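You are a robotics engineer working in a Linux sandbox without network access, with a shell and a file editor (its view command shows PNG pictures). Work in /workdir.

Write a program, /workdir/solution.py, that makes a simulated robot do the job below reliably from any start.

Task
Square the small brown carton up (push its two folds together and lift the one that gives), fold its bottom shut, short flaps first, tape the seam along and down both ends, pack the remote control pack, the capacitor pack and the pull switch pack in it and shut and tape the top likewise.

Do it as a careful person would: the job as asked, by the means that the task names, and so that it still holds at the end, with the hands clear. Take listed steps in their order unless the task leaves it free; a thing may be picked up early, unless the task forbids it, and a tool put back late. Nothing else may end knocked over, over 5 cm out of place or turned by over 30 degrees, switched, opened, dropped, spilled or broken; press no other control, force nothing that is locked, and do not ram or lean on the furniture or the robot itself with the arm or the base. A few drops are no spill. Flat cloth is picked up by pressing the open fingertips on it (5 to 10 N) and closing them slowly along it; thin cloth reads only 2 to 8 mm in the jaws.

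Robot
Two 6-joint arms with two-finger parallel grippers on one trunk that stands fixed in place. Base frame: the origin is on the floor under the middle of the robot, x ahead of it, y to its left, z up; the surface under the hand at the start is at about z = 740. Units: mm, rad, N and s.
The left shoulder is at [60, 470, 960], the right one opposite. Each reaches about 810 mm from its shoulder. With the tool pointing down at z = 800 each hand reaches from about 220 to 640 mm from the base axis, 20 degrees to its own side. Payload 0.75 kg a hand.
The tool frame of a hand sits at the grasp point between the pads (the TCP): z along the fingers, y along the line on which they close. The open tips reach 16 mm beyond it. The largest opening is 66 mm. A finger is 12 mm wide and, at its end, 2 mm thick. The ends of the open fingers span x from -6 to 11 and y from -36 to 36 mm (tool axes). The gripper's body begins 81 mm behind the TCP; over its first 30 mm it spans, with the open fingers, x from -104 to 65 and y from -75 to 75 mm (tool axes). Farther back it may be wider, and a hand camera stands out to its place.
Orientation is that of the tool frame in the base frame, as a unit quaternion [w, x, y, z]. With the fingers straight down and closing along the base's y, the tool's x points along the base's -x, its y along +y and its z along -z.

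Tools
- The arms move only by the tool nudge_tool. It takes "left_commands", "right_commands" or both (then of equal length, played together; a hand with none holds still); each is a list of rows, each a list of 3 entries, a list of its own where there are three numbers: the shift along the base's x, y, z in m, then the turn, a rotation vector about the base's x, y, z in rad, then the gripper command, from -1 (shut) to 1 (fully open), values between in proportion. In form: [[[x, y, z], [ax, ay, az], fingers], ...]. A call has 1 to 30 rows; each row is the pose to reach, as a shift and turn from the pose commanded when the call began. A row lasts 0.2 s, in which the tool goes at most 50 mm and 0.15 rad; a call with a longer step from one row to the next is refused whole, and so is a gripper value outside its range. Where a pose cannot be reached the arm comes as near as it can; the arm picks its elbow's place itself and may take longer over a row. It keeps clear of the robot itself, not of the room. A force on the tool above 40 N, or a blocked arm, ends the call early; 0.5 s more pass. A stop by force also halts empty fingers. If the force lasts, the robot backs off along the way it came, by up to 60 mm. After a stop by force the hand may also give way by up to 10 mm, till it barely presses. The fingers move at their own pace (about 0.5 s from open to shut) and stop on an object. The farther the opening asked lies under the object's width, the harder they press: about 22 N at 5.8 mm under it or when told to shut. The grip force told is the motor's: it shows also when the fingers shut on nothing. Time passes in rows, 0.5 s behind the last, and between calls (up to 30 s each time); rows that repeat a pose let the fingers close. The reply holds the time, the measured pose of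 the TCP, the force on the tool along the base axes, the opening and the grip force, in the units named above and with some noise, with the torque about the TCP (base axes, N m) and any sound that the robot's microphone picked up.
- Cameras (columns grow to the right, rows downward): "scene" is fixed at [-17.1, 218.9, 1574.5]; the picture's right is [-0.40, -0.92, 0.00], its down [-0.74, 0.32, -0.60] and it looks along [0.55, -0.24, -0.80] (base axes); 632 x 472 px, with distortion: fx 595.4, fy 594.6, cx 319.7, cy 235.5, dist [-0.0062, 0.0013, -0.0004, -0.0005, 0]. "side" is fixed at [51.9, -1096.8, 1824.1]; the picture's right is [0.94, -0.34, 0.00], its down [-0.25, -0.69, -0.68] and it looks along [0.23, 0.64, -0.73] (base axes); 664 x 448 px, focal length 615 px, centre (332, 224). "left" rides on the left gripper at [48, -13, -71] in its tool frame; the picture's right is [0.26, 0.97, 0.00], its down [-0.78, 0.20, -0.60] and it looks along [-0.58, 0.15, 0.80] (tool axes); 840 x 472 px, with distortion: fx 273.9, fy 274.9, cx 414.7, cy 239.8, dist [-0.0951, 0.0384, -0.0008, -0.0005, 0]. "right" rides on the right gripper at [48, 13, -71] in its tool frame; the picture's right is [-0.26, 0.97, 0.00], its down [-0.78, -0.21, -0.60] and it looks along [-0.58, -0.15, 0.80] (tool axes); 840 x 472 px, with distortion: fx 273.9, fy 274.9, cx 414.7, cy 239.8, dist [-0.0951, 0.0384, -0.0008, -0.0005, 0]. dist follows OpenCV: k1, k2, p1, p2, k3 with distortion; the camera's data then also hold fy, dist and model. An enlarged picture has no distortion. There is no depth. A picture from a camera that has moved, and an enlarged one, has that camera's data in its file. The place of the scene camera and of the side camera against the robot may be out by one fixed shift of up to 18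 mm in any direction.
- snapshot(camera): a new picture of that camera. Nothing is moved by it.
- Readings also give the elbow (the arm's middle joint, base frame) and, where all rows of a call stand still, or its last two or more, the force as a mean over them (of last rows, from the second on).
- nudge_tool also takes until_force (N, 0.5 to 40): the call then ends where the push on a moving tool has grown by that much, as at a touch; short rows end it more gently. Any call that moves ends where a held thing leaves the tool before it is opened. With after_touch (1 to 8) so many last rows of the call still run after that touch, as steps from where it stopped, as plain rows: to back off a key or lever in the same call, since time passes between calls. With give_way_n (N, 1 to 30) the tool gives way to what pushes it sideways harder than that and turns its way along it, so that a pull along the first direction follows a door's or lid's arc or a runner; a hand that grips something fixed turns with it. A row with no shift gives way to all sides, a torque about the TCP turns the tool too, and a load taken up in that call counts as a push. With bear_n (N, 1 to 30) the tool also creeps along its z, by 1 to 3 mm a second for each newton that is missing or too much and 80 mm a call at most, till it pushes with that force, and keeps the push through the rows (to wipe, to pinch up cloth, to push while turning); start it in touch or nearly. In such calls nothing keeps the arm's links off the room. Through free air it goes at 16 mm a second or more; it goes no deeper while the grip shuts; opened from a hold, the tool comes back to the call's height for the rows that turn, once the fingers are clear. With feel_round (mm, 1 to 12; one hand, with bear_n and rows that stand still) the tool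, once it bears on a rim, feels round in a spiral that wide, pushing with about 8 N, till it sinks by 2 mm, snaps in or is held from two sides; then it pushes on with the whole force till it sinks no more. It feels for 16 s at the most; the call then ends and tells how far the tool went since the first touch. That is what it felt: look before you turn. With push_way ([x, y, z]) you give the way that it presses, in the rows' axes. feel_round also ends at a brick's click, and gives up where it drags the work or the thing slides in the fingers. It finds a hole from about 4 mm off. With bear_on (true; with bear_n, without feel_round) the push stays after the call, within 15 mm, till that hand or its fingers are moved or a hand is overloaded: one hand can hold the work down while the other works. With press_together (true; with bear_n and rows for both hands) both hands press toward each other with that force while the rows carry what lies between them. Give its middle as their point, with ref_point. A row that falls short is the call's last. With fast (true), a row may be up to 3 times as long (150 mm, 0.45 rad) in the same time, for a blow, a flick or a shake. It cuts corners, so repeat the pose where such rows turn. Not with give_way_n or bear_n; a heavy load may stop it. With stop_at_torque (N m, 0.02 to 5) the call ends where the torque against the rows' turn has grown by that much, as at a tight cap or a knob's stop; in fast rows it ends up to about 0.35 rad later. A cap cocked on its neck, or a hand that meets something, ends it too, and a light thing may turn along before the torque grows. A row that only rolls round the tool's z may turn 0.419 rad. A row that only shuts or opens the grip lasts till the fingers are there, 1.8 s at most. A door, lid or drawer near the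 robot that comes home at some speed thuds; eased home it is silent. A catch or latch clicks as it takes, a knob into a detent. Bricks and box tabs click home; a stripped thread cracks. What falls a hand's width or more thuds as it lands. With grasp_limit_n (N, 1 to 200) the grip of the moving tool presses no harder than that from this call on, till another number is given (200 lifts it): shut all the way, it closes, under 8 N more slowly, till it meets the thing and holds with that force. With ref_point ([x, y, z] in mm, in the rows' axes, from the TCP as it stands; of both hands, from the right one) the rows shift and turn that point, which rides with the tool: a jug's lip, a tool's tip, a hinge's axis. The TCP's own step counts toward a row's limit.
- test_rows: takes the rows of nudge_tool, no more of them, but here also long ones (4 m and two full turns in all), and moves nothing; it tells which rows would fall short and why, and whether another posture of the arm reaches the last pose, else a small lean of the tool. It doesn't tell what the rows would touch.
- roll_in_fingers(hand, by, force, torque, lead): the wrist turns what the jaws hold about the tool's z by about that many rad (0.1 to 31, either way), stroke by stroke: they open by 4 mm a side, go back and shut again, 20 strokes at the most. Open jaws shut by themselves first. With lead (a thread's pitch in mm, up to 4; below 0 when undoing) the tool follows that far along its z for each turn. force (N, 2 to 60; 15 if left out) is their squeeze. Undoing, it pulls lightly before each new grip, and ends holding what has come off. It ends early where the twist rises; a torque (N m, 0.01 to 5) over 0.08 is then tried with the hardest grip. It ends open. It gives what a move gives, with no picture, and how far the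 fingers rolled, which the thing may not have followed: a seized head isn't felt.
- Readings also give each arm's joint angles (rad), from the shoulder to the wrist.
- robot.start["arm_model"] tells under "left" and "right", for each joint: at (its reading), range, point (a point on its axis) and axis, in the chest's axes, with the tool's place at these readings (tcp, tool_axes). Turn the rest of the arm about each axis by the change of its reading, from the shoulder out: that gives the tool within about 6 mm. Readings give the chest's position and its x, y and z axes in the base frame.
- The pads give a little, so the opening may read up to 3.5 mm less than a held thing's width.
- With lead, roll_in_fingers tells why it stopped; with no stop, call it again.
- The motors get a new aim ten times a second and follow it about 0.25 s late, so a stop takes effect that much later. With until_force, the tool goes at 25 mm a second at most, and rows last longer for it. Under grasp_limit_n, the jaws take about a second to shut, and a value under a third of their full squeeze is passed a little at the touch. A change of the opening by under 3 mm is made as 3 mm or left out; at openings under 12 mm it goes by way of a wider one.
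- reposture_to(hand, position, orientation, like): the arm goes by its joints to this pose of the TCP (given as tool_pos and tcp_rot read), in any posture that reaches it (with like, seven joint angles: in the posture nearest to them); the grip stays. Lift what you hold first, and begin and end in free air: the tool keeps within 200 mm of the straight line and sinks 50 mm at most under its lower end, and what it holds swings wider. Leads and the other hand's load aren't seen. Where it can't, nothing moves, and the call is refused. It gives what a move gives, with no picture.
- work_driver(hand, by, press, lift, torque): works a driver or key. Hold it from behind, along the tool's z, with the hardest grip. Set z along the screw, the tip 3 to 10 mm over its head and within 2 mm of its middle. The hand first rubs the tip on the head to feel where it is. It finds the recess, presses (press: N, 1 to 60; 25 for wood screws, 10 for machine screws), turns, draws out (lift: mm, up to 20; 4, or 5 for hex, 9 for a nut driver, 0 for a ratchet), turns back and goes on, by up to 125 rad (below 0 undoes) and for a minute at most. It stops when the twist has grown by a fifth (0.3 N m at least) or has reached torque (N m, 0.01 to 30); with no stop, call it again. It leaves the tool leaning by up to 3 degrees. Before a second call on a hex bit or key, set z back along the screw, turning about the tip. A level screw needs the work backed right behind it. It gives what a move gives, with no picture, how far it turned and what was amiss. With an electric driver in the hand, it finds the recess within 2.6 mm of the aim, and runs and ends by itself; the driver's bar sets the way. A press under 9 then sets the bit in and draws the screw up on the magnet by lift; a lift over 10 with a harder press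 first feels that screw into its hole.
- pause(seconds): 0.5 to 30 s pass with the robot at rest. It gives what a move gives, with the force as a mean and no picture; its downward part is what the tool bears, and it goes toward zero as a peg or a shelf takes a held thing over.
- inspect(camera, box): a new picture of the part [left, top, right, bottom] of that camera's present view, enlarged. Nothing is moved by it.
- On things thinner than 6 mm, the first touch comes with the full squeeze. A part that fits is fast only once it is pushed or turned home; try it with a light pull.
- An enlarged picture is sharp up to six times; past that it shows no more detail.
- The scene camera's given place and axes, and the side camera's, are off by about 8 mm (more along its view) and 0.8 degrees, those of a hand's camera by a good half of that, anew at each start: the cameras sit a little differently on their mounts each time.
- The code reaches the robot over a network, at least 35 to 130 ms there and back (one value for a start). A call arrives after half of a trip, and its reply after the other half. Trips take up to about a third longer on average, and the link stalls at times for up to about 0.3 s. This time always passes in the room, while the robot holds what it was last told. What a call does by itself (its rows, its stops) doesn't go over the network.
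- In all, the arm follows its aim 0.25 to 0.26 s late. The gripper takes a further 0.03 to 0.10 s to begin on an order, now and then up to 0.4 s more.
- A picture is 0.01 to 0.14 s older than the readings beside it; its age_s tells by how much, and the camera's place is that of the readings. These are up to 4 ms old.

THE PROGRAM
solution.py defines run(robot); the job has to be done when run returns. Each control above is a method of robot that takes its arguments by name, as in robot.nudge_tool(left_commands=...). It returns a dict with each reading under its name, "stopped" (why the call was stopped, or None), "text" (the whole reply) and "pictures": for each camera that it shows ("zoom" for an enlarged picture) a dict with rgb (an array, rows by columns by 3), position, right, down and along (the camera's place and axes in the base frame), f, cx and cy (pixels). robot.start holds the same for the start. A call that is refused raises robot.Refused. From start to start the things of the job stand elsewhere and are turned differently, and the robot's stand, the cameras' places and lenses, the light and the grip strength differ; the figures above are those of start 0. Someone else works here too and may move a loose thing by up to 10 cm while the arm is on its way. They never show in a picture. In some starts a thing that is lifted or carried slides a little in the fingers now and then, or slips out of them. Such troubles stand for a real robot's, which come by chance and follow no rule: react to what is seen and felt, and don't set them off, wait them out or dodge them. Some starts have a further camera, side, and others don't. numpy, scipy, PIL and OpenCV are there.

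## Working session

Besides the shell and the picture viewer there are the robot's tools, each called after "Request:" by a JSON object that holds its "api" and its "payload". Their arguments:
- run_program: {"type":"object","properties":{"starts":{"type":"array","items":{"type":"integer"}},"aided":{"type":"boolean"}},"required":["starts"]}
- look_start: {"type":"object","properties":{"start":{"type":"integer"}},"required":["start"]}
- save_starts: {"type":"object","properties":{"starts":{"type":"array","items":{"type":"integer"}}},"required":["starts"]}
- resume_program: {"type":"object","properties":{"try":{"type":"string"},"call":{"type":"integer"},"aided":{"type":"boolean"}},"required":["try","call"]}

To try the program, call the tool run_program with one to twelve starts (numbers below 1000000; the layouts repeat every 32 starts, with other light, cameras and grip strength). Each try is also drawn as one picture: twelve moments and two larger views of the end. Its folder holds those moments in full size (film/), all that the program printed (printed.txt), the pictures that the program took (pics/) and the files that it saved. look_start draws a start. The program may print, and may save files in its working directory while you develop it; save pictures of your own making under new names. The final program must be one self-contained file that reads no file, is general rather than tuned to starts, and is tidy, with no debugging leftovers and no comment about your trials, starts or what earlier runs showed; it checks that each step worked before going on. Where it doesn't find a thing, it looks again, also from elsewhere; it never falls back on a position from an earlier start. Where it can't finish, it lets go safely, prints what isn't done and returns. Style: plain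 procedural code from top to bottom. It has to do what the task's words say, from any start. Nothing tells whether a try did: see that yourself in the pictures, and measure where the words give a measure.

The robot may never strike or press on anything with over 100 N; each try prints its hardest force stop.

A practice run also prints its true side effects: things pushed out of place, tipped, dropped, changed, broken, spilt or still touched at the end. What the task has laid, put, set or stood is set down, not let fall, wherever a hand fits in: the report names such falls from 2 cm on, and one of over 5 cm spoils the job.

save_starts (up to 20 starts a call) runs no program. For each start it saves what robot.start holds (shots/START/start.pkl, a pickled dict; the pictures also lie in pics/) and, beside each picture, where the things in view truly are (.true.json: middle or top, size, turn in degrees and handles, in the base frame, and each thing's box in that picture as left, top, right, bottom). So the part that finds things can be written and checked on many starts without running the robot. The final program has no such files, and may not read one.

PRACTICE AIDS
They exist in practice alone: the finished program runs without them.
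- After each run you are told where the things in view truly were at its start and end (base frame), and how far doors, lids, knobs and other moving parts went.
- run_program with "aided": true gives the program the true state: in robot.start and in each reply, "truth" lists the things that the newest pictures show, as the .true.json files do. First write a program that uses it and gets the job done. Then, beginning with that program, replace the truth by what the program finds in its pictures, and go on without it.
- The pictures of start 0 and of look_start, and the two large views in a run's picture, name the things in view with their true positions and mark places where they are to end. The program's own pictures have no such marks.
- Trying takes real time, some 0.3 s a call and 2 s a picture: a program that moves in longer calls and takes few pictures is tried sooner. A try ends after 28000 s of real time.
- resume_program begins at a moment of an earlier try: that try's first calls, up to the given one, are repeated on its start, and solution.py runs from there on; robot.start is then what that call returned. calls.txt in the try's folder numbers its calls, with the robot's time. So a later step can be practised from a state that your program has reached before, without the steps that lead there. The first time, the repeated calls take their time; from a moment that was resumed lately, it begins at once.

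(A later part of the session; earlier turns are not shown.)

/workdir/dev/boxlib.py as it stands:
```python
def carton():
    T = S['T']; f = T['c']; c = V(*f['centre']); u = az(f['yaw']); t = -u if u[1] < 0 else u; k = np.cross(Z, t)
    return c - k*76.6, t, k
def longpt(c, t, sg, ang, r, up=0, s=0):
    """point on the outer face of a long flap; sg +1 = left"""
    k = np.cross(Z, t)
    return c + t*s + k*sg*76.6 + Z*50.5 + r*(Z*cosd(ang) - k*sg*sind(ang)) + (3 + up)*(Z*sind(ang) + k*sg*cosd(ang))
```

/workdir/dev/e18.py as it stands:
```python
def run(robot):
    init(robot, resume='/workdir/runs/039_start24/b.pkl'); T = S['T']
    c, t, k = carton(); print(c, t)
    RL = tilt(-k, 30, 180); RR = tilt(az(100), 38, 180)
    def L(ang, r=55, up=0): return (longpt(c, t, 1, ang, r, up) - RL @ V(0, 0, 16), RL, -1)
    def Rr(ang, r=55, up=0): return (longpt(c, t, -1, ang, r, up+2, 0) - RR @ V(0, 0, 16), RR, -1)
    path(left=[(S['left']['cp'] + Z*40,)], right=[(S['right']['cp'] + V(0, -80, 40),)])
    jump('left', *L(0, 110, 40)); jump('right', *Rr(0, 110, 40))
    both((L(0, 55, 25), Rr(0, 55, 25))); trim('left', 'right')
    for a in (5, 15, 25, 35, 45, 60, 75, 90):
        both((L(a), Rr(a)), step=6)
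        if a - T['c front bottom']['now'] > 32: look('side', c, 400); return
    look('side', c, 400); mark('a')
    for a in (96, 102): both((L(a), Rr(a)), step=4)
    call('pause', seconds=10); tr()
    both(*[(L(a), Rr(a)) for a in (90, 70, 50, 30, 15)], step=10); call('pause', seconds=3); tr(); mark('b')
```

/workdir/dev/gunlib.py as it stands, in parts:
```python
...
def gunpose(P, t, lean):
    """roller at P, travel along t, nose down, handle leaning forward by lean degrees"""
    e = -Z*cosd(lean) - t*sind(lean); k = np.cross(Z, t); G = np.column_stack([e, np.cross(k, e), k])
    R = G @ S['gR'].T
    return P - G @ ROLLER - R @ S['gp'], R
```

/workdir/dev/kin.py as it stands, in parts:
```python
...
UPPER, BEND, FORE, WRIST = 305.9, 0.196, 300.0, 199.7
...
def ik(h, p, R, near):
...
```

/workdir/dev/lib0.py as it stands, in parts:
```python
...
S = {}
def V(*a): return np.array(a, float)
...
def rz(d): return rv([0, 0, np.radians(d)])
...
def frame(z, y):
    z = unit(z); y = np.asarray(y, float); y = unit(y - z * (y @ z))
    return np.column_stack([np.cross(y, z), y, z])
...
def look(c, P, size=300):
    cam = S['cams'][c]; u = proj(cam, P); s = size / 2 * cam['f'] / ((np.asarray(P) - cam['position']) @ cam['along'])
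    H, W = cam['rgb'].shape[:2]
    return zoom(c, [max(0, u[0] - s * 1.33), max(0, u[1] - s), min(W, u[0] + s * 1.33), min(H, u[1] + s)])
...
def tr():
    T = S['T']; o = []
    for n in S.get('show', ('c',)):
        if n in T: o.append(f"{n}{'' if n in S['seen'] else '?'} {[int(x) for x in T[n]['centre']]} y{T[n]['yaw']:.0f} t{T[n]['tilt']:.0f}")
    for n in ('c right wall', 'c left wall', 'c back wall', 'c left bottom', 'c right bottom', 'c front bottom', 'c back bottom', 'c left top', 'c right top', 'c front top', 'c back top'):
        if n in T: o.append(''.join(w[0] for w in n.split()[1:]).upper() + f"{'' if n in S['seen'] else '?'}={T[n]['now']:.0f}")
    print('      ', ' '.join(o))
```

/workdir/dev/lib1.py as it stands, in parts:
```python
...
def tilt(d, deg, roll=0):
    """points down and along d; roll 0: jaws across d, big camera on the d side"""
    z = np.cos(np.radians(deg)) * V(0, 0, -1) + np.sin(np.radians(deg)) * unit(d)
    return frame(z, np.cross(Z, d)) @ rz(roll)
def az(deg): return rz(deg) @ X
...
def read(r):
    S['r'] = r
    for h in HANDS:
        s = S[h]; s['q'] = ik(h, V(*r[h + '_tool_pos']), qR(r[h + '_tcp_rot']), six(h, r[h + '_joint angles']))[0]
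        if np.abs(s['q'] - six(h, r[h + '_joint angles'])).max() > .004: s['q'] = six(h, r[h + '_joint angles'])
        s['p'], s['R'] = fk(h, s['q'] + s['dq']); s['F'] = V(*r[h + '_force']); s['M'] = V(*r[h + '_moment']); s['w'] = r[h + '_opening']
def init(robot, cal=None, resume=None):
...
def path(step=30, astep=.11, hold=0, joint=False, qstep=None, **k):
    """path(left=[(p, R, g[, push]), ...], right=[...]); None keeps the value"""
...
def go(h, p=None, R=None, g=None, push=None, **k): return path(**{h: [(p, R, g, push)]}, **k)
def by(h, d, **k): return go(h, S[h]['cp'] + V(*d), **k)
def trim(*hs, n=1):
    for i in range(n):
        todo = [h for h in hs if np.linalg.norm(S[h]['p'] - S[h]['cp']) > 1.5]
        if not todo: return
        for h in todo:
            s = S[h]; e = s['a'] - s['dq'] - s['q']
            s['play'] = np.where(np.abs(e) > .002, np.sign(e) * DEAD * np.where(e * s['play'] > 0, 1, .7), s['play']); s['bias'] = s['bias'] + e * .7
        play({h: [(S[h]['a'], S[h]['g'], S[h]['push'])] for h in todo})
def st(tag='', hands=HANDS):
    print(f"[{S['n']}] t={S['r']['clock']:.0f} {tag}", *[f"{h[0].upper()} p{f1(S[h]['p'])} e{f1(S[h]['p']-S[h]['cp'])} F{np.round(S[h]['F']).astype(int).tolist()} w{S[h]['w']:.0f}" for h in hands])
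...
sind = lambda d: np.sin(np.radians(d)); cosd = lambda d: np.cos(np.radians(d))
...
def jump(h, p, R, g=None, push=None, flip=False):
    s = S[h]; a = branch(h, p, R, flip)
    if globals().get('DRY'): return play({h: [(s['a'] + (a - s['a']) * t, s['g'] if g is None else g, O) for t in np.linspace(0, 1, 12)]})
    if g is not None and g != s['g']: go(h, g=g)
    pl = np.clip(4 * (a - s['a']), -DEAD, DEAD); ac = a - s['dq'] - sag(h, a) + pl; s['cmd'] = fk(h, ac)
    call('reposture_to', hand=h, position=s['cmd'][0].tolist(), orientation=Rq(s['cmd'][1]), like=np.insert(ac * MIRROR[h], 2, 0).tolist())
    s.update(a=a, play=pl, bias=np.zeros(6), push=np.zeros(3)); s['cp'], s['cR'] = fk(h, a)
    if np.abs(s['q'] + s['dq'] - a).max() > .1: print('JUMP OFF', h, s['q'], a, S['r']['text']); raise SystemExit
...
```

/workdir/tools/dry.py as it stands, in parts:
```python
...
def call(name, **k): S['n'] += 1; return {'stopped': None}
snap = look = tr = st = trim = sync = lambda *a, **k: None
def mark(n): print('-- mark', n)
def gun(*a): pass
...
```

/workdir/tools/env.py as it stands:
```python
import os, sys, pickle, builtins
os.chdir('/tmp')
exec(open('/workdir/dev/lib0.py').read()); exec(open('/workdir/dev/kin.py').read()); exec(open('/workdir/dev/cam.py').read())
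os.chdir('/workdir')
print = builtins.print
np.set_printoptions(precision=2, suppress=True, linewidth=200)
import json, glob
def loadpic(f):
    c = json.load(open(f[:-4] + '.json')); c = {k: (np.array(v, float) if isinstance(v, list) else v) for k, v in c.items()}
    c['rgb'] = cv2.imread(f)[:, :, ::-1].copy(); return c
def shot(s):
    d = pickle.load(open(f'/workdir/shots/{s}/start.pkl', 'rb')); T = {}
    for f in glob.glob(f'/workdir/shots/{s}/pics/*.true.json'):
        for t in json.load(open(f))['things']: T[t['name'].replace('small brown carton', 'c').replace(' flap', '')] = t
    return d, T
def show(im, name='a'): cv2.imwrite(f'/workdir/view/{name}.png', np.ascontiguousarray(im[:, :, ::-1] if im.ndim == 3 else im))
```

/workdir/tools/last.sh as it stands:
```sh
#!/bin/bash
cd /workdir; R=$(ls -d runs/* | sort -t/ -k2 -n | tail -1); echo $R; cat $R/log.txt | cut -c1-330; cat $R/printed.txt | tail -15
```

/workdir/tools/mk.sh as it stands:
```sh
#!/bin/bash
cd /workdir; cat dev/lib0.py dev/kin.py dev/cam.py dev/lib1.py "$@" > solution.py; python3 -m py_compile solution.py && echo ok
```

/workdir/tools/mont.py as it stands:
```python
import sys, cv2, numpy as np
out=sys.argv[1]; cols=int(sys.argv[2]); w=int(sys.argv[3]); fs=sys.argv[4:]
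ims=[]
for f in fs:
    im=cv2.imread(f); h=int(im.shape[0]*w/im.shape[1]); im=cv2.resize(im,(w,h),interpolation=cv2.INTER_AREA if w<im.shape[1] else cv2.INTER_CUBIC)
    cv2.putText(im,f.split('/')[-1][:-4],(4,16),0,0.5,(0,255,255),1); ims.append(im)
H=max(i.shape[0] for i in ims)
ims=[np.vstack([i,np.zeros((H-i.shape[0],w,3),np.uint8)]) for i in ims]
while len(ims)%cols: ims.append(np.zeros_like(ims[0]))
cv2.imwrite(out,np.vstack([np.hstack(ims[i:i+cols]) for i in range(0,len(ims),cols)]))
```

Request:
{"api": "resume_program", "payload": {"try": "039_start24", "call": 84, "aided": true}}

```text
start 24: the program ran to its end; ended at 289 s after 19 calls; force stops 0; side effects: none; picture: runs/040_start24/film.png
truly, at the start (base frame, mm): small brown carton middle [378.0, 115.0, 742.0], turned -90.0 degrees; remote control pack middle [573.0, -40.0, 755.0], turned -91.0 degrees; small brown carton inside top [333.0, 115.0, 818.0], turned -90.0 degrees; capacitor pack middle [573.0, -215.0, 759.0], turned -88.0 degrees; pull switch pack middle [483.0, -225.0, 757.0], turned -91.0 degrees; small brown carton left bottom flap middle [293.0, 150.0, 748.0], turned to 0.0 degrees (shut 90.0, open 0.0); small brown carton left wall middle [378.0, 150.0, 748.0], turned to 2.0 degrees (shut 90.0, open 0.0); small brown carton front bottom flap middle [289.0, 115.0, 742.0], turned to 0.0 degrees (shut 90.0, open 0.0); small brown carton back bottom flap middle [289.0, -35.0, 751.0], turned to 0.0 degrees (shut 90.0, open 0.0); small brown carton right bottom flap middle [293.0, -70.0, 744.0], turned to -0.0 degrees (shut 90.0, open 0.0); small brown carton back wall middle [378.0, -35.0, 751.0], turned to 178.0 degrees (shut 90.0, open 0.0); small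 brown carton left top flap middle [463.0, 150.0, 748.0], turned to 0.0 degrees (shut 90.0, open 0.0); small brown carton right wall middle [378.0, -70.0, 744.0], turned to 2.0 degrees (shut 90.0, open 0.0); small brown carton front top flap middle [467.0, 115.0, 742.0], turned to 0.0 degrees (shut 90.0, open 0.0); small brown carton back top flap middle [467.0, -35.0, 751.0], turned to 0.0 degrees (shut 90.0, open 0.0); small brown carton right top flap middle [463.0, -70.0, 744.0], turned to -0.0 degrees (shut 90.0, open 0.0)
truly, at the end (base frame, mm): small brown carton middle [283.0, 83.0, 866.0], turned -124.0 degrees; remote control pack middle [573.0, -40.0, 755.0], turned -91.0 degrees; small brown carton inside top [346.0, 40.0, 911.0], turned -124.0 degrees; capacitor pack middle [573.0, -215.0, 759.0], turned -88.0 degrees; pull switch pack middle [483.0, -225.0, 757.0], turned -91.0 degrees; small brown carton back bottom flap middle [383.0, 11.0, 940.0], turned to 53.0 degrees (shut 90.0, open 0.0); small brown carton front bottom flap middle [308.0, 66.0, 940.0], turned to 53.0 degrees (shut 90.0, open 0.0); small brown carton right bottom flap middle [305.0, -23.0, 915.0], turned to 88.1 degrees (shut 90.0, open 0.0); small brown carton back wall middle [408.0, -6.0, 866.0], turned to 91.3 degrees (shut 90.0, open 0.0); small brown carton left bottom flap middle [387.0, 99.0, 915.0], turned to 88.1 degrees (shut 90.0, open 0.0); small brown carton right wall middle [283.0, -54.0, 866.0], turned to 88.7 degrees (shut 90.0, open 0.0); small brown carton left wall middle [409.0, 131.0, 866.0], turned to 88.7 degrees (shut 90.0, open 0.0); small brown carton front top flap middle [284.0, 82.0, 778.0], turned to 2.0 degrees (shut 90.0, open 0.0); small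 brown carton back top flap middle [409.0, -7.0, 778.0], turned to -0.9 degrees (shut 90.0, open 0.0); small brown carton right top flap middle [282.0, -54.0, 782.0], turned to -0.0 degrees (shut 90.0, open 0.0); small brown carton left top flap middle [409.0, 130.0, 782.0], turned to -0.0 degrees (shut 90.0, open 0.0)
truly, parts that move: small brown carton left bottom flap turns from 90 (shut) to 0 (open) degrees: 0 at the start, 0 to 140.5 on the way, 88.1 at the end; small brown carton left wall turns from 90 (shut) to 0 (open) degrees: 2 at the start, 2 to 90.9 on the way, 88.7 at the end; small brown carton front bottom flap turns from 90 (shut) to 0 (open) degrees: 0 at the start, -0.3 to 90.3 on the way, 53 at the end; small brown carton back bottom flap turns from 90 (shut) to 0 (open) degrees: 0 at the start, -1.4 to 90.3 on the way, 53 at the end; small brown carton right bottom flap turns from 90 (shut) to 0 (open) degrees: -0 at the start, -0 to 140.3 on the way, 88.1 at the end; small brown carton back wall turns from 90 (shut) to 0 (open) degrees: 178 at the start, 89.1 to 178 on the way, 91.3 at the end; small brown carton left top flap turns from 90 (shut) to 0 (open) degrees: 0 at the start, 0 to 0 on the way, -0 at the end; small brown carton right wall turns from 90 (shut) to 0 (open) degrees: 2 at the start, 2 to 90.9 on the way, 88.7 at the end
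```

```bash
cd /workdir; tools/last.sh | sed 's/LW=[0-9]* BW=[0-9]* //' | cut -c1-200
```

```text
runs/040_start24
[345.52938065  45.79405805 866.        ] [ 0.62932039  0.77714596 -0.        ]
[88] t=259  L p[260.2, 117.2, 983.2] e[2.2, 0.6, -2.1] F[0, 0, 2] w0 R p[429.6, -33.5, 981.0] e[-0.5, -2.5, -3.1] F[4, 3, 2] w0
       c [286, 94, 866] y-129 t90 RW=87 LB=85 RB=90 FB=-0 BB=-1 LT=-0 RT=-0 FT=0 BT=1
[90] t=261  L p[277.4, 96.9, 985.8] e[-3.8, -1.0, 0.3] F[-4, 6, -2] w0 R p[416.3, -17.1, 982.7] e[9.4, -4.9, -1.6] F[9, 6, 0] w0
       c [286, 88, 866] y-128 t90 RW=88 LB=85 RB=85 FB=4 BB=3 LT=-0 RT=-0 FT=0 BT=1
[91] t=262  L p[282.0, 89.5, 984.9] e[-6.6, -2.4, 0.6] F[-6, 7, -1] w0 R p[415.5, -17.3, 982.8] e[16.0, -11.1, -0.8] F[10, 4, -1] w0
       c [287, 84, 866] y-127 t90 RW=88 LB=85 RB=85 FB=8 BB=7 LT=-0 RT=-0 FT=0 BT=1
[92] t=263  L p[285.3, 82.5, 982.8] e[-10.5, -3.6, 1.3] F[-7, 8, 0] w0 R p[414.7, -15.6, 982.2] e[22.5, -15.3, 1.2] F[12, 4, 1] w0
       c [289, 81, 866] y-126 t90 RW=88 LB=85 RB=85 FB=13 BB=11 LT=-0 RT=-0 FT=0 BT=1
[93] t=264  L p[289.5, 76.5, 977.9] e[-12.9, -4.3, 0.8] F[-8, 8, 2] w0 R p[415.7, -14.2, 981.5] e[30.3, -19.4, 4.5] F[12, 1, 2] w0
       c [290, 75, 866] y-124 t90 RW=88 LB=85 RB=85 FB=16 BB=15 LT=-0 RT=-0 FT=0 BT=1
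[94] t=266  L p[297.3, 70.0, 973.9] e[-11.1, -5.9, 2.5] F[-8, 7, 2] w0 R p[407.9, -7.0, 977.6] e[28.6, -17.1, 6.0] F[10, 0, 4] w0
       c [290, 75, 866] y-124 t90 RW=89 LB=86 RB=85 FB=27 BB=26 LT=-0 RT=-0 FT=-0 BT=1
[95] t=267  L p[306.8, 63.3, 966.1] e[-8.8, -6.7, 5.7] F[-7, 7, 3] w0 R p[398.4, 1.4, 969.3] e[26.7, -14.9, 8.4] F[5, -4, 6] w0
       c [290, 75, 866] y-124 t90 RW=90 LB=86 RB=86 FB=42 BB=42 LT=-0 RT=-0 FT=-0 BT=1
[96] t=268  L p[313.7, 58.6, 954.8] e[-6.8, -7.5, 7.4] F[-5, 4, 5] w0 R p[389.1, 8.5, 957.5] e[22.6, -12.0, 9.3] F[5, -3, 6] w0
       c [289, 75, 866] y-124 t90 RW=90 LB=88 RB=88 FB=58 BB=60 LT=-0 RT=-0 FT=1 BT=0
[97] t=269  L p[316.3, 56.4, 942.9] e[-6.2, -8.0, 9.5] F[-2, -1, 8] w0 R p[383.6, 14.3, 944.4] e[19.6, -8.2, 10.3] F[3, -2, 6] w0
       c [287, 77, 866] y-124 t90 RW=91 LB=89 RB=89 FB=77 BB=77 LT=-0 RT=-0 FT=2 BT=-1
MARK a call 98
[99] t=271  L p[316.8, 56.4, 937.6] e[-5.7, -8.0, 10.0] F[-2, -2, 9] w0 R p[382.1, 15.5, 938.7] e[18.2, -7.1, 10.4] F[4, -2, 7] w0
       c [287, 77, 866] y-124 t90 RW=91 LB=89 RB=89 FB=84 BB=84 LT=-0 RT=-0 FT=3 BT=-1
[100] t=272  L p[316.9, 56.5, 932.9] e[-5.2, -8.3, 11.0] F[-2, -2, 11] w0 R p[381.9, 16.8, 933.2] e[17.7, -5.6, 10.7] F[3, -2, 8] w0
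       c [286, 77, 866] y-124 t90 RW=91 LB=90 RB=90 FB=90 BB=90 LT=-0 RT=-0 FT=3 BT=-1
       c [286, 77, 866] y-124 t90 RW=91 LB=90 RB=90 FB=90 BB=90 LT=-0 RT=-0 FT=3 BT=-1
[102] t=285  L p[287.4, 93.0, 985.4] e[-1.2, 1.1, 1.1] F[4, -6, 0] w0 R p[400.0, -5.2, 984.9] e[0.5, 1.0, 1.4] F[-3, -2, -3] w0
       c [283, 83, 866] y-124 t90 RW=89 LB=88 RB=88 FB=53 BB=53 LT=-0 RT=-0 FT=2 BT=-1
       c [283, 83, 866] y-124 t90 RW=89 LB=88 RB=88 FB=53 BB=53 LT=-0 RT=-0 FT=2 BT=-1
MARK b call 103
```

```bash
cd /workdir
ls runs/02[789]*/pics/*zoom*png runs/030*/pics/*png runs/01*/pics/*zoom*png | head -60; cat dev/e14.py
```

```text
runs/010_start24/pics/012_zoom.png
runs/010_start24/pics/013_zoom.png
runs/010_start24/pics/024_zoom.png
runs/011_start24/pics/025_zoom.png
runs/011_start24/pics/034_zoom.png
runs/011_start24/pics/041_zoom.png
runs/012_start24/pics/006_zoom.png
runs/012_start24/pics/009_zoom.png
runs/012_start24/pics/013_zoom.png
runs/014_start24/pics/022_zoom.png
runs/014_start24/pics/023_zoom.png
runs/015_start24/pics/006_zoom.png
runs/015_start24/pics/007_zoom.png
runs/015_start24/pics/010_zoom.png
runs/015_start24/pics/011_zoom.png
runs/015_start24/pics/013_zoom.png
runs/015_start24/pics/014_zoom.png
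runs/017_start24/pics/017_zoom.png
runs/017_start24/pics/035_zoom.png
runs/019_start24/pics/009_zoom.png
runs/019_start24/pics/011_zoom.png
runs/019_start24/pics/013_zoom.png
runs/019_start24/pics/015_zoom.png
runs/019_start24/pics/017_zoom.png
runs/019_start24/pics/020_zoom.png
runs/027_start24/pics/035_zoom.png
runs/027_start24/pics/042_zoom.png
runs/027_start24/pics/047_zoom.png
runs/027_start24/pics/049_zoom.png
runs/027_start24/pics/057_zoom.png
runs/027_start24/pics/061_zoom.png
runs/028_start24/pics/036_zoom.png
runs/028_start24/pics/051_zoom.png
runs/028_start24/pics/057_zoom.png
runs/028_start24/pics/062_zoom.png
runs/028_start24/pics/066_zoom.png
runs/028_start24/pics/067_zoom.png
runs/028_start24/pics/070_zoom.png
runs/029_start24/pics/083_zoom.png
runs/029_start24/pics/092_zoom.png
runs/029_start24/pics/095_zoom.png
runs/030_start24/pics/073_left.png
runs/030_start24/pics/082_zoom.png
runs/030_start24/pics/087_zoom.png
runs/030_start24/pics/088_right.png
runs/030_start24/pics/090_zoom.png
runs/030_start24/pics/091_right.png
def run(robot):
    init(robot, resume='/workdir/runs/028_start24/b.pkl'); T = S['T']
    tv = az(10); Q = V(340, 20, 911)
    go('left', *gunpose(V(420, 300, 960), tv, 10), joint=True)
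    path(left=[gunpose(Q + Z*40, tv, 10)], right=[(V(330,-200,1050), tilt(az(70), 50, 0))], joint=True); trim('left'); gun(); print(S['left']['q'])
    go('left', *gunpose(Q + Z*12, tv, 10)); trim('left'); gun()
    for z in (2, -3, -6): go('left', *gunpose(Q + Z*z, tv, 10), step=6); st(); gun(); tr()
    look('side', Q, 150); mark('a')
    p, R = S['left']['cp'], S['left']['cR']
    for d in (20, 50, 80): go('left', p + tv*d, step=10); st(); gun(); tr()
    look('side', Q+tv*50, 200); snap('right')
    go('left', p + tv*120 + Z*40, step=10); st(); gun(); tr()
    look('side', Q+tv*50, 200); snap('right'); mark('b')
```

```bash
cd /workdir; python3 tools/mont.py view/a.png 3 520 runs/028_start24/pics/057_zoom.png runs/028_start24/pics/062_zoom.png runs/028_start24/pics/070_zoom.png runs/030_start24/pics/082_zoom.png runs/030_start24/pics/090_zoom.png runs/030_start24/pics/073_left.png
```

```text
(no output)
```

View /workdir/view/a.png

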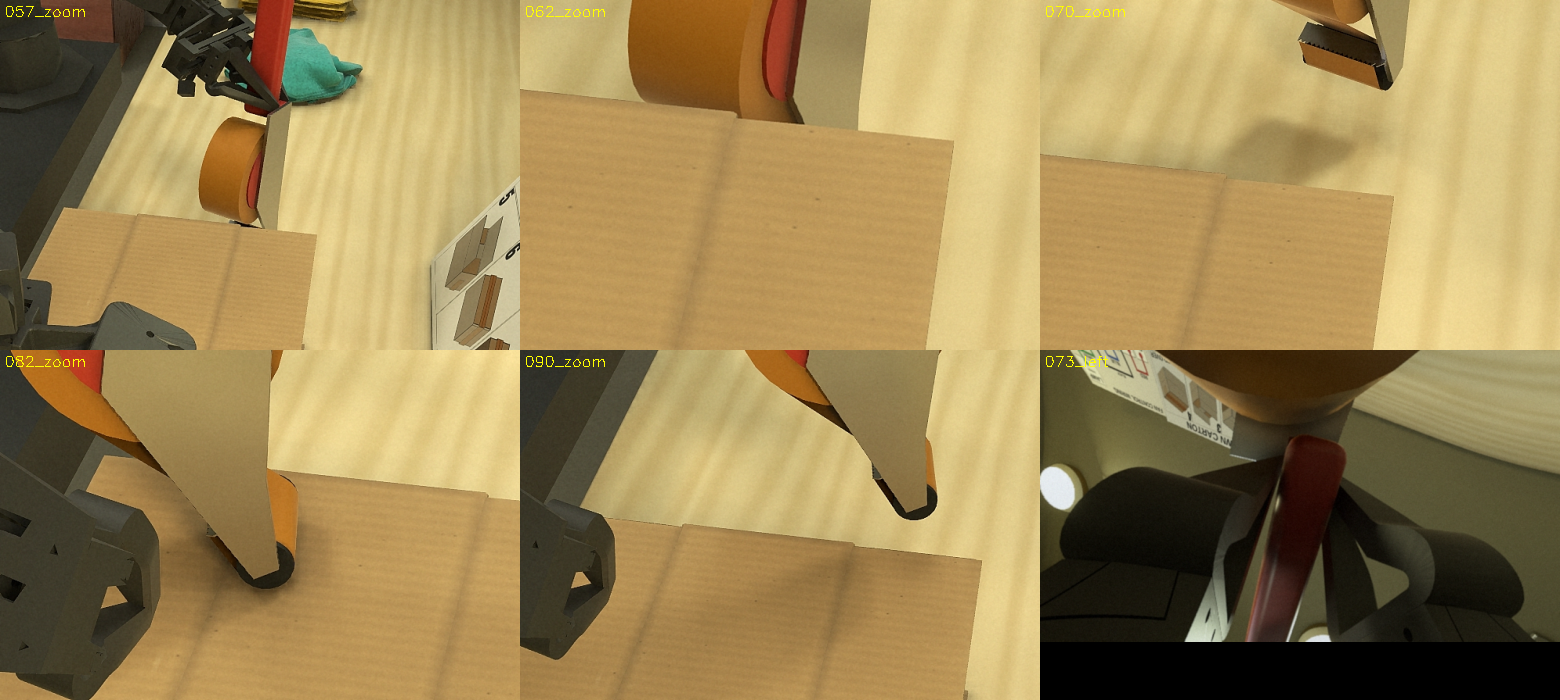

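```bash
cd /workdir; cat > /tmp/s2.py <<'EOF'
exec(open('/workdir/tools/env.py').read()); exec(open('/workdir/tools/body.py').read()); exec(open('/workdir/dev/lib1.py').read())
def check(*a): pass
def pose(P, t, lean, beta):
    e = -Z*cosd(lean) - t*sind(lean); k = np.cross(Z, t); n = np.cross(k, e); G = np.column_stack([e, n, k])
    R = frame(-k*cosd(beta) + e*sind(beta), -n)
    return P - G @ V(183.5, -31, 9), R
def track(c, psi, top):
    t = az(psi); c = V(c[0], c[1], top); o = []
    for z in (-55, -30, 0): o.append((c - t*125 + Z*z, -10))
    for s in np.linspace(-113, 113, 7): o.append((c + t*s + Z*12, np.interp(s, [-113, 40, 113], [0, 20, 52])))
    for z in (0, -30, -55): o.append((c + t*125 + Z*z, 52))
    o.append((c + t*150 - Z*60, 30))
    return [(P, t, l) for P, l in o]
import sys
for top in (918, 846):
  for beta in (22, 30, 38):
    best = []
    for psi in (20, 30, 40, 50, 60, 70, 80, 90):
      for cx in (300, 330, 360):
        for cy in (-30, 0, 30, 60, 90, 120):
            tr_ = track((cx, cy), psi, top); A = []; a = None
            for P, t, l in tr_:
                p, R = pose(P, t, l, beta); b, D = ik('left', p, R, np.zeros(6)); w = p - R[:, 2]*WRIST
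                A.append([abs(np.degrees(b[4])), D, w[0], w[2]])
            A = np.array(A)
            if A[:, 1].max() < 590: best.append((round(A[:, 0].min()), psi, cx, cy, round(A[:, 1].max()), round(A[:, 2].min())))
    best.sort(reverse=True); seen = set(); out = []
    for b in best:
        if b[1] not in seen: seen.add(b[1]); out.append(b)
    print(top, beta, out)
EOF
python3 /tmp/s2.py
```

```text
918 22 [(16, 60, 300, 120, 482, 47), (15, 70, 300, 60, 577, 66), (14, 80, 330, 90, 588, 122), (12, 50, 300, 0, 551, 36), (11, 30, 360, -30, 536, 98), (11, 20, 300, 120, 498, 51), (10, 40, 360, -30, 537, 93)]
918 30 [(25, 30, 360, -30, 561, 101), (23, 40, 360, -30, 558, 98), (23, 20, 300, -30, 568, 52), (20, 60, 300, 120, 502, 56), (19, 50, 360, 120, 465, 103), (17, 70, 360, 120, 544, 136), (7, 80, 360, 120, 581, 163)]
918 38 [(38, 30, 360, -30, 588, 105), (36, 40, 360, -30, 581, 105), (33, 20, 300, 0, 583, 53), (31, 50, 360, 120, 489, 112), (29, 70, 360, 120, 564, 149), (29, 60, 360, 120, 527, 127)]
846 22 [(33, 90, 360, 120, 580, 184), (32, 80, 300, 90, 564, 92), (26, 70, 300, 30, 584, 66), (20, 60, 300, 90, 485, 47), (15, 50, 300, -30, 557, 36), (10, 40, 330, 90, 403, 63), (10, 30, 300, 120, 428, 38), (10, 20, 300, 120, 482, 51)]
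846 30 [(20, 90, 330, 120, 587, 166), (20, 80, 300, 90, 577, 103), (15, 70, 360, 120, 517, 136), (15, 60, 300, 60, 530, 56), (12, 30, 360, -30, 546, 101), (11, 20, 330, -30, 579, 82), (10, 50, 300, -30, 574, 43), (10, 40, 360, -30, 532, 98)]
846 38 [(25, 30, 360, -30, 571, 105), (23, 40, 360, -30, 553, 105), (23, 20, 300, -30, 578, 53), (19, 70, 330, 120, 531, 119), (19, 50, 360, 30, 539, 112), (17, 60, 330, 30, 577, 97), (7, 80, 360, 120, 573, 178)]
```

```bash
cd /workdir; ls runs/027_start24/pics/*.png; cat runs/027_start24/log.txt | cut -c1-200 | head -30; python3 tools/mont.py view/a.png 3 520 $(ls runs/027_start24/pics/*.png | tail -n +5 | head -6)
```

```text
runs/027_start24/pics/035_zoom.png
runs/027_start24/pics/038_left.png
runs/027_start24/pics/041_left.png
runs/027_start24/pics/042_zoom.png
runs/027_start24/pics/047_zoom.png
runs/027_start24/pics/049_zoom.png
runs/027_start24/pics/050_left.png
runs/027_start24/pics/057_zoom.png
runs/027_start24/pics/058_left.png
runs/027_start24/pics/061_zoom.png
runs/027_start24/pics/062_left.png
      gun [418.0, 355.0, 769.0] 10.0 0 seen {'size': [307.0, 125.0, 58.0], 'foot_top_z': [740.0, 798.0], 'handles': [[329.0, 322.0, 769.0]]}
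[33] t=56  L p[384.2, 337.7, 764.0] e[-0.4, 0.3, 0.0] F[-4, 1, 2] w53 R p[349.4, -350.4, 999.1] e[-0.6, -0.4, -0.9] F[3, 2, 0] w66
[34] t=58  L p[384.2, 337.0, 763.9] e[-0.4, -0.4, -0.1] F[-4, 1, 1] w22 R p[349.2, -350.6, 999.1] e[-0.8, -0.6, -0.9] F[4, 1, 0] w66
      gun [418.0, 359.0, 769.0] 8.0 0 seen {'size': [307.0, 125.0, 58.0], 'foot_top_z': [740.0, 798.0], 'handles': [[328.0, 328.0, 769.0]]}
MARK a call 35
[36] t=60  L p[381.9, 337.0, 819.9] e[-2.6, -0.4, -4.1] F[1, 0, -8] w22 R p[349.0, -350.6, 999.2] e[-1.0, -0.6, -0.8] F[4, 1, -1] w66
      gun [417.0, 361.0, 816.0] 11.0 12 seen {'size': [307.0, 125.0, 58.0], 'foot_top_z': [757.0, 876.0], 'handles': [[330.0, 327.0, 836.0]]}
[39] t=62  L p[383.4, 338.1, 970.9] e[-1.1, 0.7, -3.1] F[0, -1, -8] w22 R p[348.8, -350.7, 999.2] e[-1.2, -0.7, -0.8] F[3, 2, -1] w66
      gun [417.0, 361.0, 948.0] 10.0 38 seen {'size': [307.0, 125.0, 58.0], 'foot_top_z': [829.0, 1066.0], 'handles': [[348.0, 331.0, 1006.0]]}
[40] t=64  L p[400.4, 248.8, 997.5] e[0.4, -1.2, -2.5] F[-4, 0, -3] w22 R p[348.7, -350.8, 999.3] e[-1.3, -0.8, -0.7] F[3, 1, 0] w66
      gun [434.0, 258.0, 967.0] -12.0 51 seen {'size': [307.0, 125.0, 58.0], 'foot_top_z': [826.0, 1108.0], 'handles': [[364.0, 259.0, 1032.0]]}
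[41] t=66  L p[397.3, 250.6, 994.8] e[-2.7, 0.6, -5.2] F[0, 0, -2] w22 R p[348.6, -350.9, 999.3] e[-1.4, -0.9, -0.7] F[2, 1, -1] w66
      gun [431.0, 243.0, 963.0] -30.0 73 seen {'size': [307.0, 125.0, 58.0], 'foot_top_z': [833.0, 1094.0], 'handles': [[363.0, 276.0, 1020.0]]}
[42] t=67  L p[399.0, 250.0, 996.5] e[-1.0, 0.0, -3.5] F[1, 0, -2] w22 R p[348.5, -350.9, 999.4] e[-1.5, -0.9, -0.6] F[3, 1, 0] w66
      gun [433.0, 227.0, 973.0] -38.0 97 seen {'size': [307.0, 125.0, 58.0], 'foot_top_z': [881.0, 1065.0], 'handles': [[365.0, 284.0, 1006.0]]}
[45] t=70  L p[399.1, 250.0, 995.2] e[-0.9, 0.0, -4.8] F[-1, 0, -2] w22 R p[348.4, -351.0, 999.5] e[-1.6, -1.0, -0.5] F[1, 1, -1] w66
      gun [407.0, 227.0, 955.0] -54.0 120 seen {'size': [307.0, 125.0, 58.0], 'foot_top_z': [804.0, 1106.0], 'handles': [[380.0, 284.0, 1027.0]]}
[46] t=72  L p[398.7, 250.1, 994.9] e[-1.3, 0.1, -5.1] F[3, 0, -5] w22 R p[348.3, -351.1, 999.6] e[-1.7, -1.1, -0.4] F[2, 1, -1] w66
      gun [375.0, 227.0, 962.0] -104.0 127 seen {'size': [307.0, 125.0, 58.0], 'foot_top_z': [813.0, 1111.0], 'handles': [[406.0, 284.0, 1032.0]]}
MARK b call 48
```

View /workdir/view/a.png

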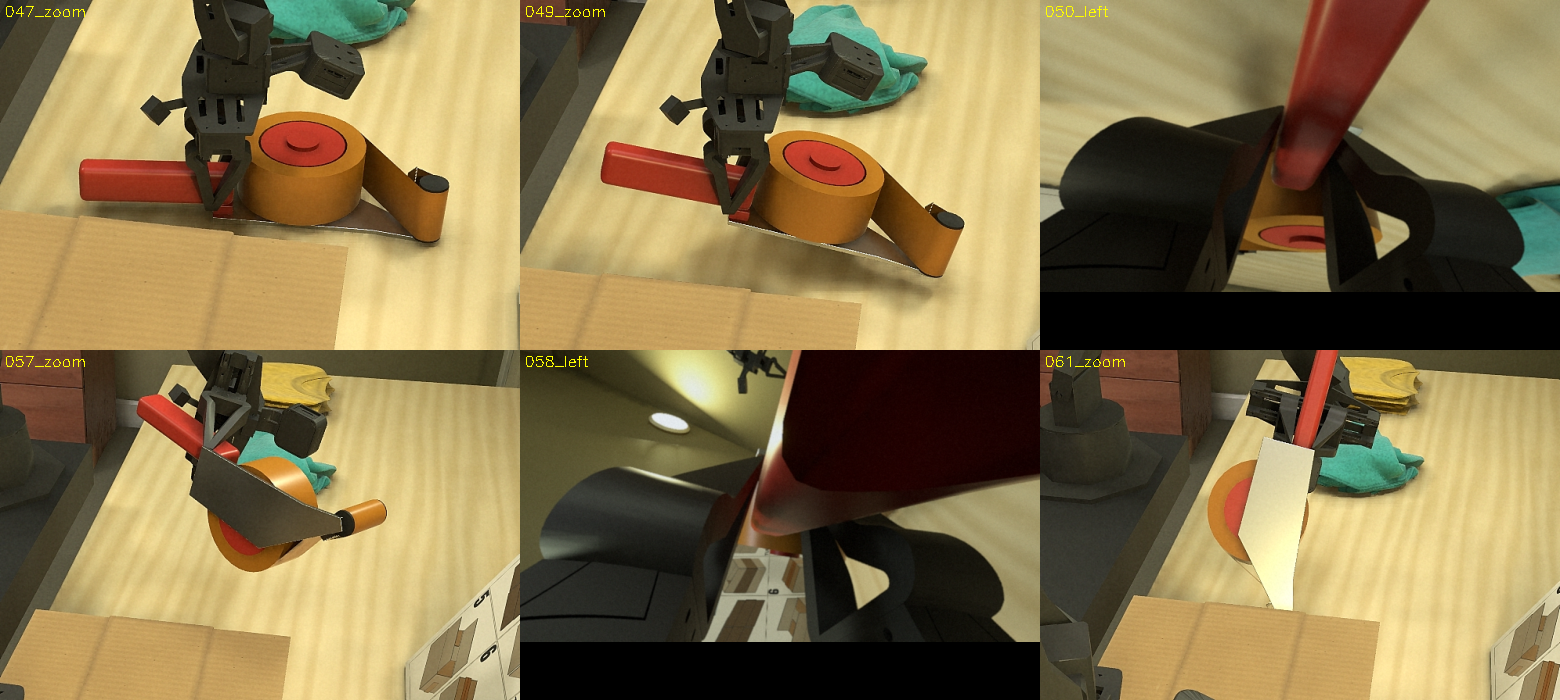

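```bash
cd /workdir; cat > dev/e20.py <<'EOF'
def hold(c, t, s, up, F=0, w=1, d=0, a=52, tl=42):
    """right hand, open, one tip on each long flap"""
    k = np.cross(Z, t); R = tilt(rz(a) @ t, tl, 180)
    return (c + t*s + k*d + Z*(53 + 4 + up) - R @ V(0, 0, 16), R, w, -Z*F)
def run(robot):
    init(robot, resume='/workdir/runs/040_start24/b.pkl'); T = S['T']
    c, t, k = carton()
    path(left=[(S['left']['cp'] + V(0, 60, 70),)], right=[(S['right']['cp'] + V(0, -30, 70),)])
    G = T['red tape gun']; g = V(*G['centre']); e = az(G['yaw']); n = np.cross(Z, e)
    P = g - e*42 - n*16.5; P[2] = 762; R = frame(-Z, n)
    jump('left', P + Z*150, R, .6)
    go('left', P + Z*50); trim('left')
    go('left', P, step=12); trim('left'); st(); go('left', g=-1, hold=2); st(); gun()
    for i in range(4): by('left', Z*50, step=15); gun()
    call('pause', seconds=3); gun()
    if globals().get('DRY'):
        S['gR'] = V([-cosd(38), 0, sind(38)], [0, 1, 0], [-sind(38), 0, -cosd(38)]).T; S['gp'] = -S['gR'] @ V(-42, -16.5, -7); S['holding'] = 1
    mark('a')
    go('left', *gunpose(c + k*150 - t*60 + Z*130, t, 0), joint=True); st(); gun()
    go('right', *hold(c, t, 30, 70)); trim('right')
    for u, F in ((25, 2), (8, 6), (0, 10), (0, 14)): go('right', *hold(c, t, 30, u, F), step=8); st(); tr()
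    c, t, k = carton()
    path(left=[gunpose(c - t*165 + Z*130, t, -5), gunpose(c - t*150, t, -5)]); trim('left'); st(); gun(); tr()
    look('side', c + Z*80, 450); look('scene', c + Z*80, 450); snap('right'); mark('b')
    if not globals().get('DRY'): return
    path(left=[gunpose(c - t*125, t, -5), gunpose(c - t*125 + Z*53, t, -5)])
    for s in (-113, -80, -50, -20): path(left=[gunpose(c + t*s + Z*65, t, -5)])
EOF
python3 tools/dry.py dev/gunlib.py dev/boxlib.py dev/e20.py
```

```text
L8 n4 gap 146 | l tab 213 D 398..399 J4 16>12 J5 47..55 J6 147>155 | r tab 194 D 531..539 J4 35>34 J5 65..72 J6 113>115 
L11 n12 gap 174 | l tab 177 D 380..399 J4 12>0 J5 55..62 J6 155>-33 
L12 n4 gap 294 | l tab 77 D 352..371 J4 0>0 J5 43..57 J6 -33>-33 
L13 n5 gap 325 | l tab 27 D 348..351 J4 0>0 J5 35..41 J6 -33>-33 
L13 n3 gap 342 | l tab 27 D 348..348 J4 0>0 J5 35..35 J6 -33>-33 
L114 n4 gap 320 | l tab 40 D 349..352 J4 0>0 J5 37..43 J6 -33>-33 
L114 n4 gap 301 | l tab 90 D 354..363 J4 0>0 J5 45..52 J6 -33>-33 
L114 n4 gap 289 | l tab 140 D 366..380 J4 0>0 J5 55..62 J6 -33>-33 
L114 n4 gap 285 | l tab 190 D 385..402 J4 0>0 J5 64..71 J6 -33>-33 
-- mark a
L19 n38 gap 70 | l tab 91 D 405..479 J4 1>45 J5 70..71 J6 -29>116 
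L20 n4 gap 109 | r tab 189 D 543..563 J4 35>38 J5 68..70 J6 115>113 
L21 n6 gap 106 | r tab 188 D 549..560 J4 38>40 J5 62..67 J6 112>107 
L21 n3 gap 106 | r tab 188 D 545..547 J4 41>41 J5 60..62 J6 107>105 
L21 n1 gap 108 | r tab 188 D 543..543 J4 42>42 J5 59..59 J6 104>104 
L21 n1 gap 108 | r tab 188 D 543..543 J4 42>42 J5 59..59 J6 104>104 
L23 n12 gap 29 | l tab 113 D 499..606 J4 45>47 J5 62..89 J6 119>119 LIMIT left [-1.5   0.84  0.2   0.71  1.5   2.46] 614
-- mark b
L26 n3 gap 36 | l tab 113 D 542..564 J4 48>44 J5 59..66 J6 117>126 
L27 n1 gap 25 | l tab 178 D 562..562 J4 43>43 J5 66..66 J6 127>127 
L27 n2 gap 5 | l tab 178 D 541..551 J4 43>43 J5 61..63 J6 127>126 
L27 n1 gap 1 | l tab 178 D 523..523 J4 43>43 J5 58..58 J6 127>127 
L27 n1 gap 4 | l tab 178 D 506..506 J4 42>42 J5 54..54 J6 128>128 
```

```bash
cd /workdir; sed -i 's/hold(c, t, 30,/hold(c, t, 70,/g; s/gunpose(c - t\*165 + Z\*130, t, -5), gunpose(c - t\*150, t, -5)/gunpose(c - t*160 + k*110 + Z*60, t, -5), gunpose(c - t*150, t, -5)/' dev/e20.py; python3 tools/dry.py dev/gunlib.py dev/boxlib.py dev/e20.py | tail -14;  tools/mk.sh dev/gunlib.py dev/boxlib.py dev/e20.py
```

```text
-- mark a
L19 n38 gap 70 | l tab 91 D 405..479 J4 1>45 J5 70..71 J6 -29>116 
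L20 n5 gap 121 | r tab 183 D 549..600 J4 34>36 J5 72..78 J6 116>121 
L21 n6 gap 118 | r tab 183 D 587..598 J4 36>38 J5 70..77 J6 120>114 
L21 n3 gap 117 | r tab 183 D 583..586 J4 38>38 J5 67..69 J6 114>112 
L21 n1 gap 116 | r tab 183 D 581..581 J4 39>39 J5 66..66 J6 111>111 
L21 n1 gap 116 | r tab 183 D 581..581 J4 39>39 J5 66..66 J6 111>111 
L23 n10 gap 41 | l tab 113 D 488..559 J4 47>47 J5 62..73 J6 115>119 
-- mark b
L26 n3 gap 29 | l tab 113 D 542..564 J4 48>44 J5 59..66 J6 117>126 
L27 n1 gap 28 | l tab 178 D 562..562 J4 43>43 J5 66..66 J6 127>127 
L27 n2 gap 31 | l tab 178 D 541..551 J4 43>43 J5 61..63 J6 127>126 
L27 n1 gap 7 | l tab 178 D 523..523 J4 43>43 J5 58..58 J6 127>127 
L27 n1 gap 5 | l tab 178 D 506..506 J4 42>42 J5 54..54 J6 128>128 
ok
```

Request:
{"api": "resume_program", "payload": {"try": "040_start24", "call": 103, "aided": true}}

```text
start 24: the program ran to its end; ended at 326 s after 20 calls; force stops 0; side effects: tape gun is still touched; spares carton back is still touched; picture: runs/041_start24/film.png
truly, at the start (base frame, mm): small brown carton middle [378.0, 115.0, 742.0], turned -90.0 degrees; remote control pack middle [573.0, -40.0, 755.0], turned -91.0 degrees; small brown carton inside top [333.0, 115.0, 818.0], turned -90.0 degrees; capacitor pack middle [573.0, -215.0, 759.0], turned -88.0 degrees; pull switch pack middle [483.0, -225.0, 757.0], turned -91.0 degrees; small brown carton left bottom flap middle [293.0, 150.0, 748.0], turned to 0.0 degrees (shut 90.0, open 0.0); small brown carton left wall middle [378.0, 150.0, 748.0], turned to 2.0 degrees (shut 90.0, open 0.0); small brown carton front bottom flap middle [289.0, 115.0, 742.0], turned to 0.0 degrees (shut 90.0, open 0.0); small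 brown carton back bottom flap middle [289.0, -35.0, 751.0], turned to 0.0 degrees (shut 90.0, open 0.0); small brown carton right bottom flap middle [293.0, -70.0, 744.0], turned to -0.0 degrees (shut 90.0, open 0.0); small brown carton back wall middle [378.0, -35.0, 751.0], turned to 178.0 degrees (shut 90.0, open 0.0); small brown carton left top flap middle [463.0, 150.0, 748.0], turned to 0.0 degrees (shut 90.0, open 0.0); small brown carton right wall middle [378.0, -70.0, 744.0], turned to 2.0 degrees (shut 90.0, open 0.0); small brown carton front top flap middle [467.0, 115.0, 742.0], turned to 0.0 degrees (shut 90.0, open 0.0); small brown carton back top flap middle [467.0, -35.0, 751.0], turned to 0.0 degrees (shut 90.0, open 0.0); small brown carton right top flap middle [463.0, -70.0, 744.0], turned to -0.0 degrees (shut 90.0, open 0.0)
truly, at the end (base frame, mm): small brown carton middle [190.0, 75.0, 865.0], turned -99.0 degrees; remote control pack middle [573.0, -40.0, 755.0], turned -91.0 degrees; small brown carton inside top [258.0, 65.0, 921.0], turned -99.0 degrees; capacitor pack middle [573.0, -215.0, 759.0], turned -88.0 degrees; pull switch pack middle [483.0, -225.0, 757.0], turned -91.0 degrees; small brown carton back wall middle [339.0, 46.0, 890.0], turned to 92.5 degrees (shut 90.0, open 0.0); red tape gun middle [166.0, 24.0, 1131.0], turned -35.0 degrees; small brown carton back bottom flap middle [298.0, 52.0, 958.0], turned to 53.0 degrees (shut 90.0, open 0.0); small brown carton back top flap middle [353.0, 44.0, 802.0], turned to -0.3 degrees (shut 90.0, open 0.0); small brown carton left bottom flap middle [267.0, 135.0, 924.0], turned to 88.5 degrees (shut 90.0, open 0.0); small brown carton left wall middle [281.0, 171.0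, 877.0], turned to 87.5 degrees (shut 90.0, open 0.0); small brown carton left top flap middle [295.0, 169.0, 794.0], turned to -0.0 degrees (shut 90.0, open 0.0); small brown carton right bottom flap middle [247.0, -11.0, 925.0], turned to 88.8 degrees (shut 90.0, open 0.0); small brown carton front bottom flap middle [201.0, 73.0, 948.0], turned to 39.4 degrees (shut 90.0, open 0.0); small brown carton right wall middle [248.0, -50.0, 877.0], turned to 87.5 degrees (shut 90.0, open 0.0); small brown carton right top flap middle [261.0, -52.0, 794.0], turned to -0.0 degrees (shut 90.0, open 0.0)
truly, parts that move: small brown carton left bottom flap turns from 90 (shut) to 0 (open) degrees: 0 at the start, 0 to 90 on the way, 88.5 at the end; small brown carton left wall turns from 90 (shut) to 0 (open) degrees: 2 at the start, 2 to 90.9 on the way, 87.5 at the end; small brown carton front bottom flap turns from 90 (shut) to 0 (open) degrees: 0 at the start, -0.3 to 90.3 on the way, 39.4 at the end; small brown carton back bottom flap turns from 90 (shut) to 0 (open) degrees: 0 at the start, -1.4 to 90.3 on the way, 53 at the end; small brown carton right bottom flap turns from 90 (shut) to 0 (open) degrees: -0 at the start, -0 to 90 on the way, 88.8 at the end; small brown carton back wall turns from 90 (shut) to 0 (open) degrees: 178 at the start, 89.1 to 178 on the way, 92.5 at the end; small brown carton left top flap turns from 90 (shut) to 0 (open) degrees: 0 at the start, 0 to 0 on the way, -0 at the end; small brown carton right wall turns from 90 (shut) to 0 (open) degrees: 2 at the start, 2 to 90.9 on the way, 87.5 at the end
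```

```bash
cd /workdir; tools/last.sh | sed 's/LW=[0-9]* BW=[0-9]* //; s/LT=.*//' | cut -c1-200; R=$(ls -d runs/* | tail -1); python3 tools/mont.py view/a.png 3 520 $(ls $R/pics/*.png | tail -3)
```

```text
runs/041_start24
[109] t=298  L p[379.5, 330.9, 762.2] e[-0.0, -0.5, 0.2] F[1, 0, 2] w53 R p[399.2, -34.5, 1058.8] e[-0.3, 1.6, 5.3] F[3, 3, -1] w0
[110] t=300  L p[378.4, 331.2, 761.1] e[-1.1, -0.3, -0.9] F[0, 1, 1] w22 R p[399.2, -34.5, 1059.3] e[-0.3, 1.6, 5.8] F[4, 2, 0] w0
      gun  beta 0 pry 0.5 lean 0.3 tcp in gun [-43.2, -16.4, -7.9] roller [563.7, 333.0, 769.0] axis [ 0. -0.  1.] res 0.4 w 21.7
      gun  beta 15 pry 1.1 lean 0.6 tcp in gun [-44.7, -16.8, -7.0] roller [560.3, 333.9, 768.8] axis [0.25 0.05 0.97] res 0.8 w 21.7
      gun  beta 15 pry 0.9 lean 3.5 tcp in gun [-44.7, -16.2, -7.4] roller [559.9, 334.1, 819.3] axis [0.24 0.1  0.97] res 0.7 w 21.7
      gun  beta 15 pry 0.9 lean 3.2 tcp in gun [-44.6, -16.3, -7.4] roller [559.7, 333.0, 869.0] axis [0.25 0.09 0.97] res 1.1 w 21.7
      gun  beta 15 pry 0.9 lean 3.2 tcp in gun [-44.8, -16.8, -7.2] roller [560.0, 334.9, 920.2] axis [0.24 0.09 0.97] res 0.6 w 21.7
      gun  beta 15 pry 0.9 lean 3.2 tcp in gun [-44.4, -16.3, -6.7] roller [560.0, 333.9, 921.2] axis [0.24 0.09 0.97] res 0.6 w 21.7
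MARK a call 115
[117] t=318  L p[172.5, 41.3, 1177.8] e[-4.2, -3.4, -2.1] F[0, -4, -6] w22 R p[399.4, -35.2, 1063.1] e[-0.0, 1.0, 9.6] F[2, 2, 0] w0
      gun  beta 32 pry 0.9 lean -2.1 tcp in gun [-48.1, -18.3, -8.3] roller [229.4, 36.1, 996.5] axis [-0.73  0.62 -0.29] res 1.1 w 21.7
[120] t=323  L p[172.5, 41.6, 1179.6] e[-4.3, -3.1, -0.3] F[0, -3, -4] w22 R p[391.7, 88.2, 957.0] e[2.7, 0.2, -2.9] F[7, 10, 2] w66
       c [189, 75, 865] y-99 t80 RW=88 LB=88 RB=89 FB=39 BB=53 
[121] t=324  L p[172.5, 41.7, 1179.9] e[-4.3, -3.0, -0.0] F[1, -2, -6] w22 R p[390.6, 85.4, 932.3] e[1.6, -2.6, -10.6] F[1, 1, 2] w66
       c [190, 75, 865] y-99 t81 RW=88 LB=88 RB=89 FB=39 BB=53 
[122] t=325  L p[172.4, 41.6, 1180.1] e[-4.4, -3.0, 0.2] F[-1, -3, -5] w22 R p[389.4, 83.9, 916.0] e[0.4, -4.1, -18.9] F[0, 2, 3] w66
       c [190, 75, 865] y-99 t81 RW=88 LB=88 RB=89 FB=39 BB=53 
[123] t=326  L p[172.6, 41.8, 1180.4] e[-4.1, -2.9, 0.5] F[-1, -3, -4] w22 R p[389.1, 81.9, 905.7] e[0.1, -6.1, -29.2] F[1, 2, 2] w66
       c [190, 75, 865] y-99 t81 RW=88 LB=88 RB=89 FB=39 BB=53 
   LIMIT left [-1.74  0.94  0.2   1.1   1.8   2.04] 609ls: cannot access 'runs/041_start24/pics/*.png': No such file or directory
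Traceback (most recent call last):
  File "/workdir/tools/mont.py", line 7, in <module>
    H=max(i.shape[0] for i in ims)
ValueError: max() iterable argument is empty
```

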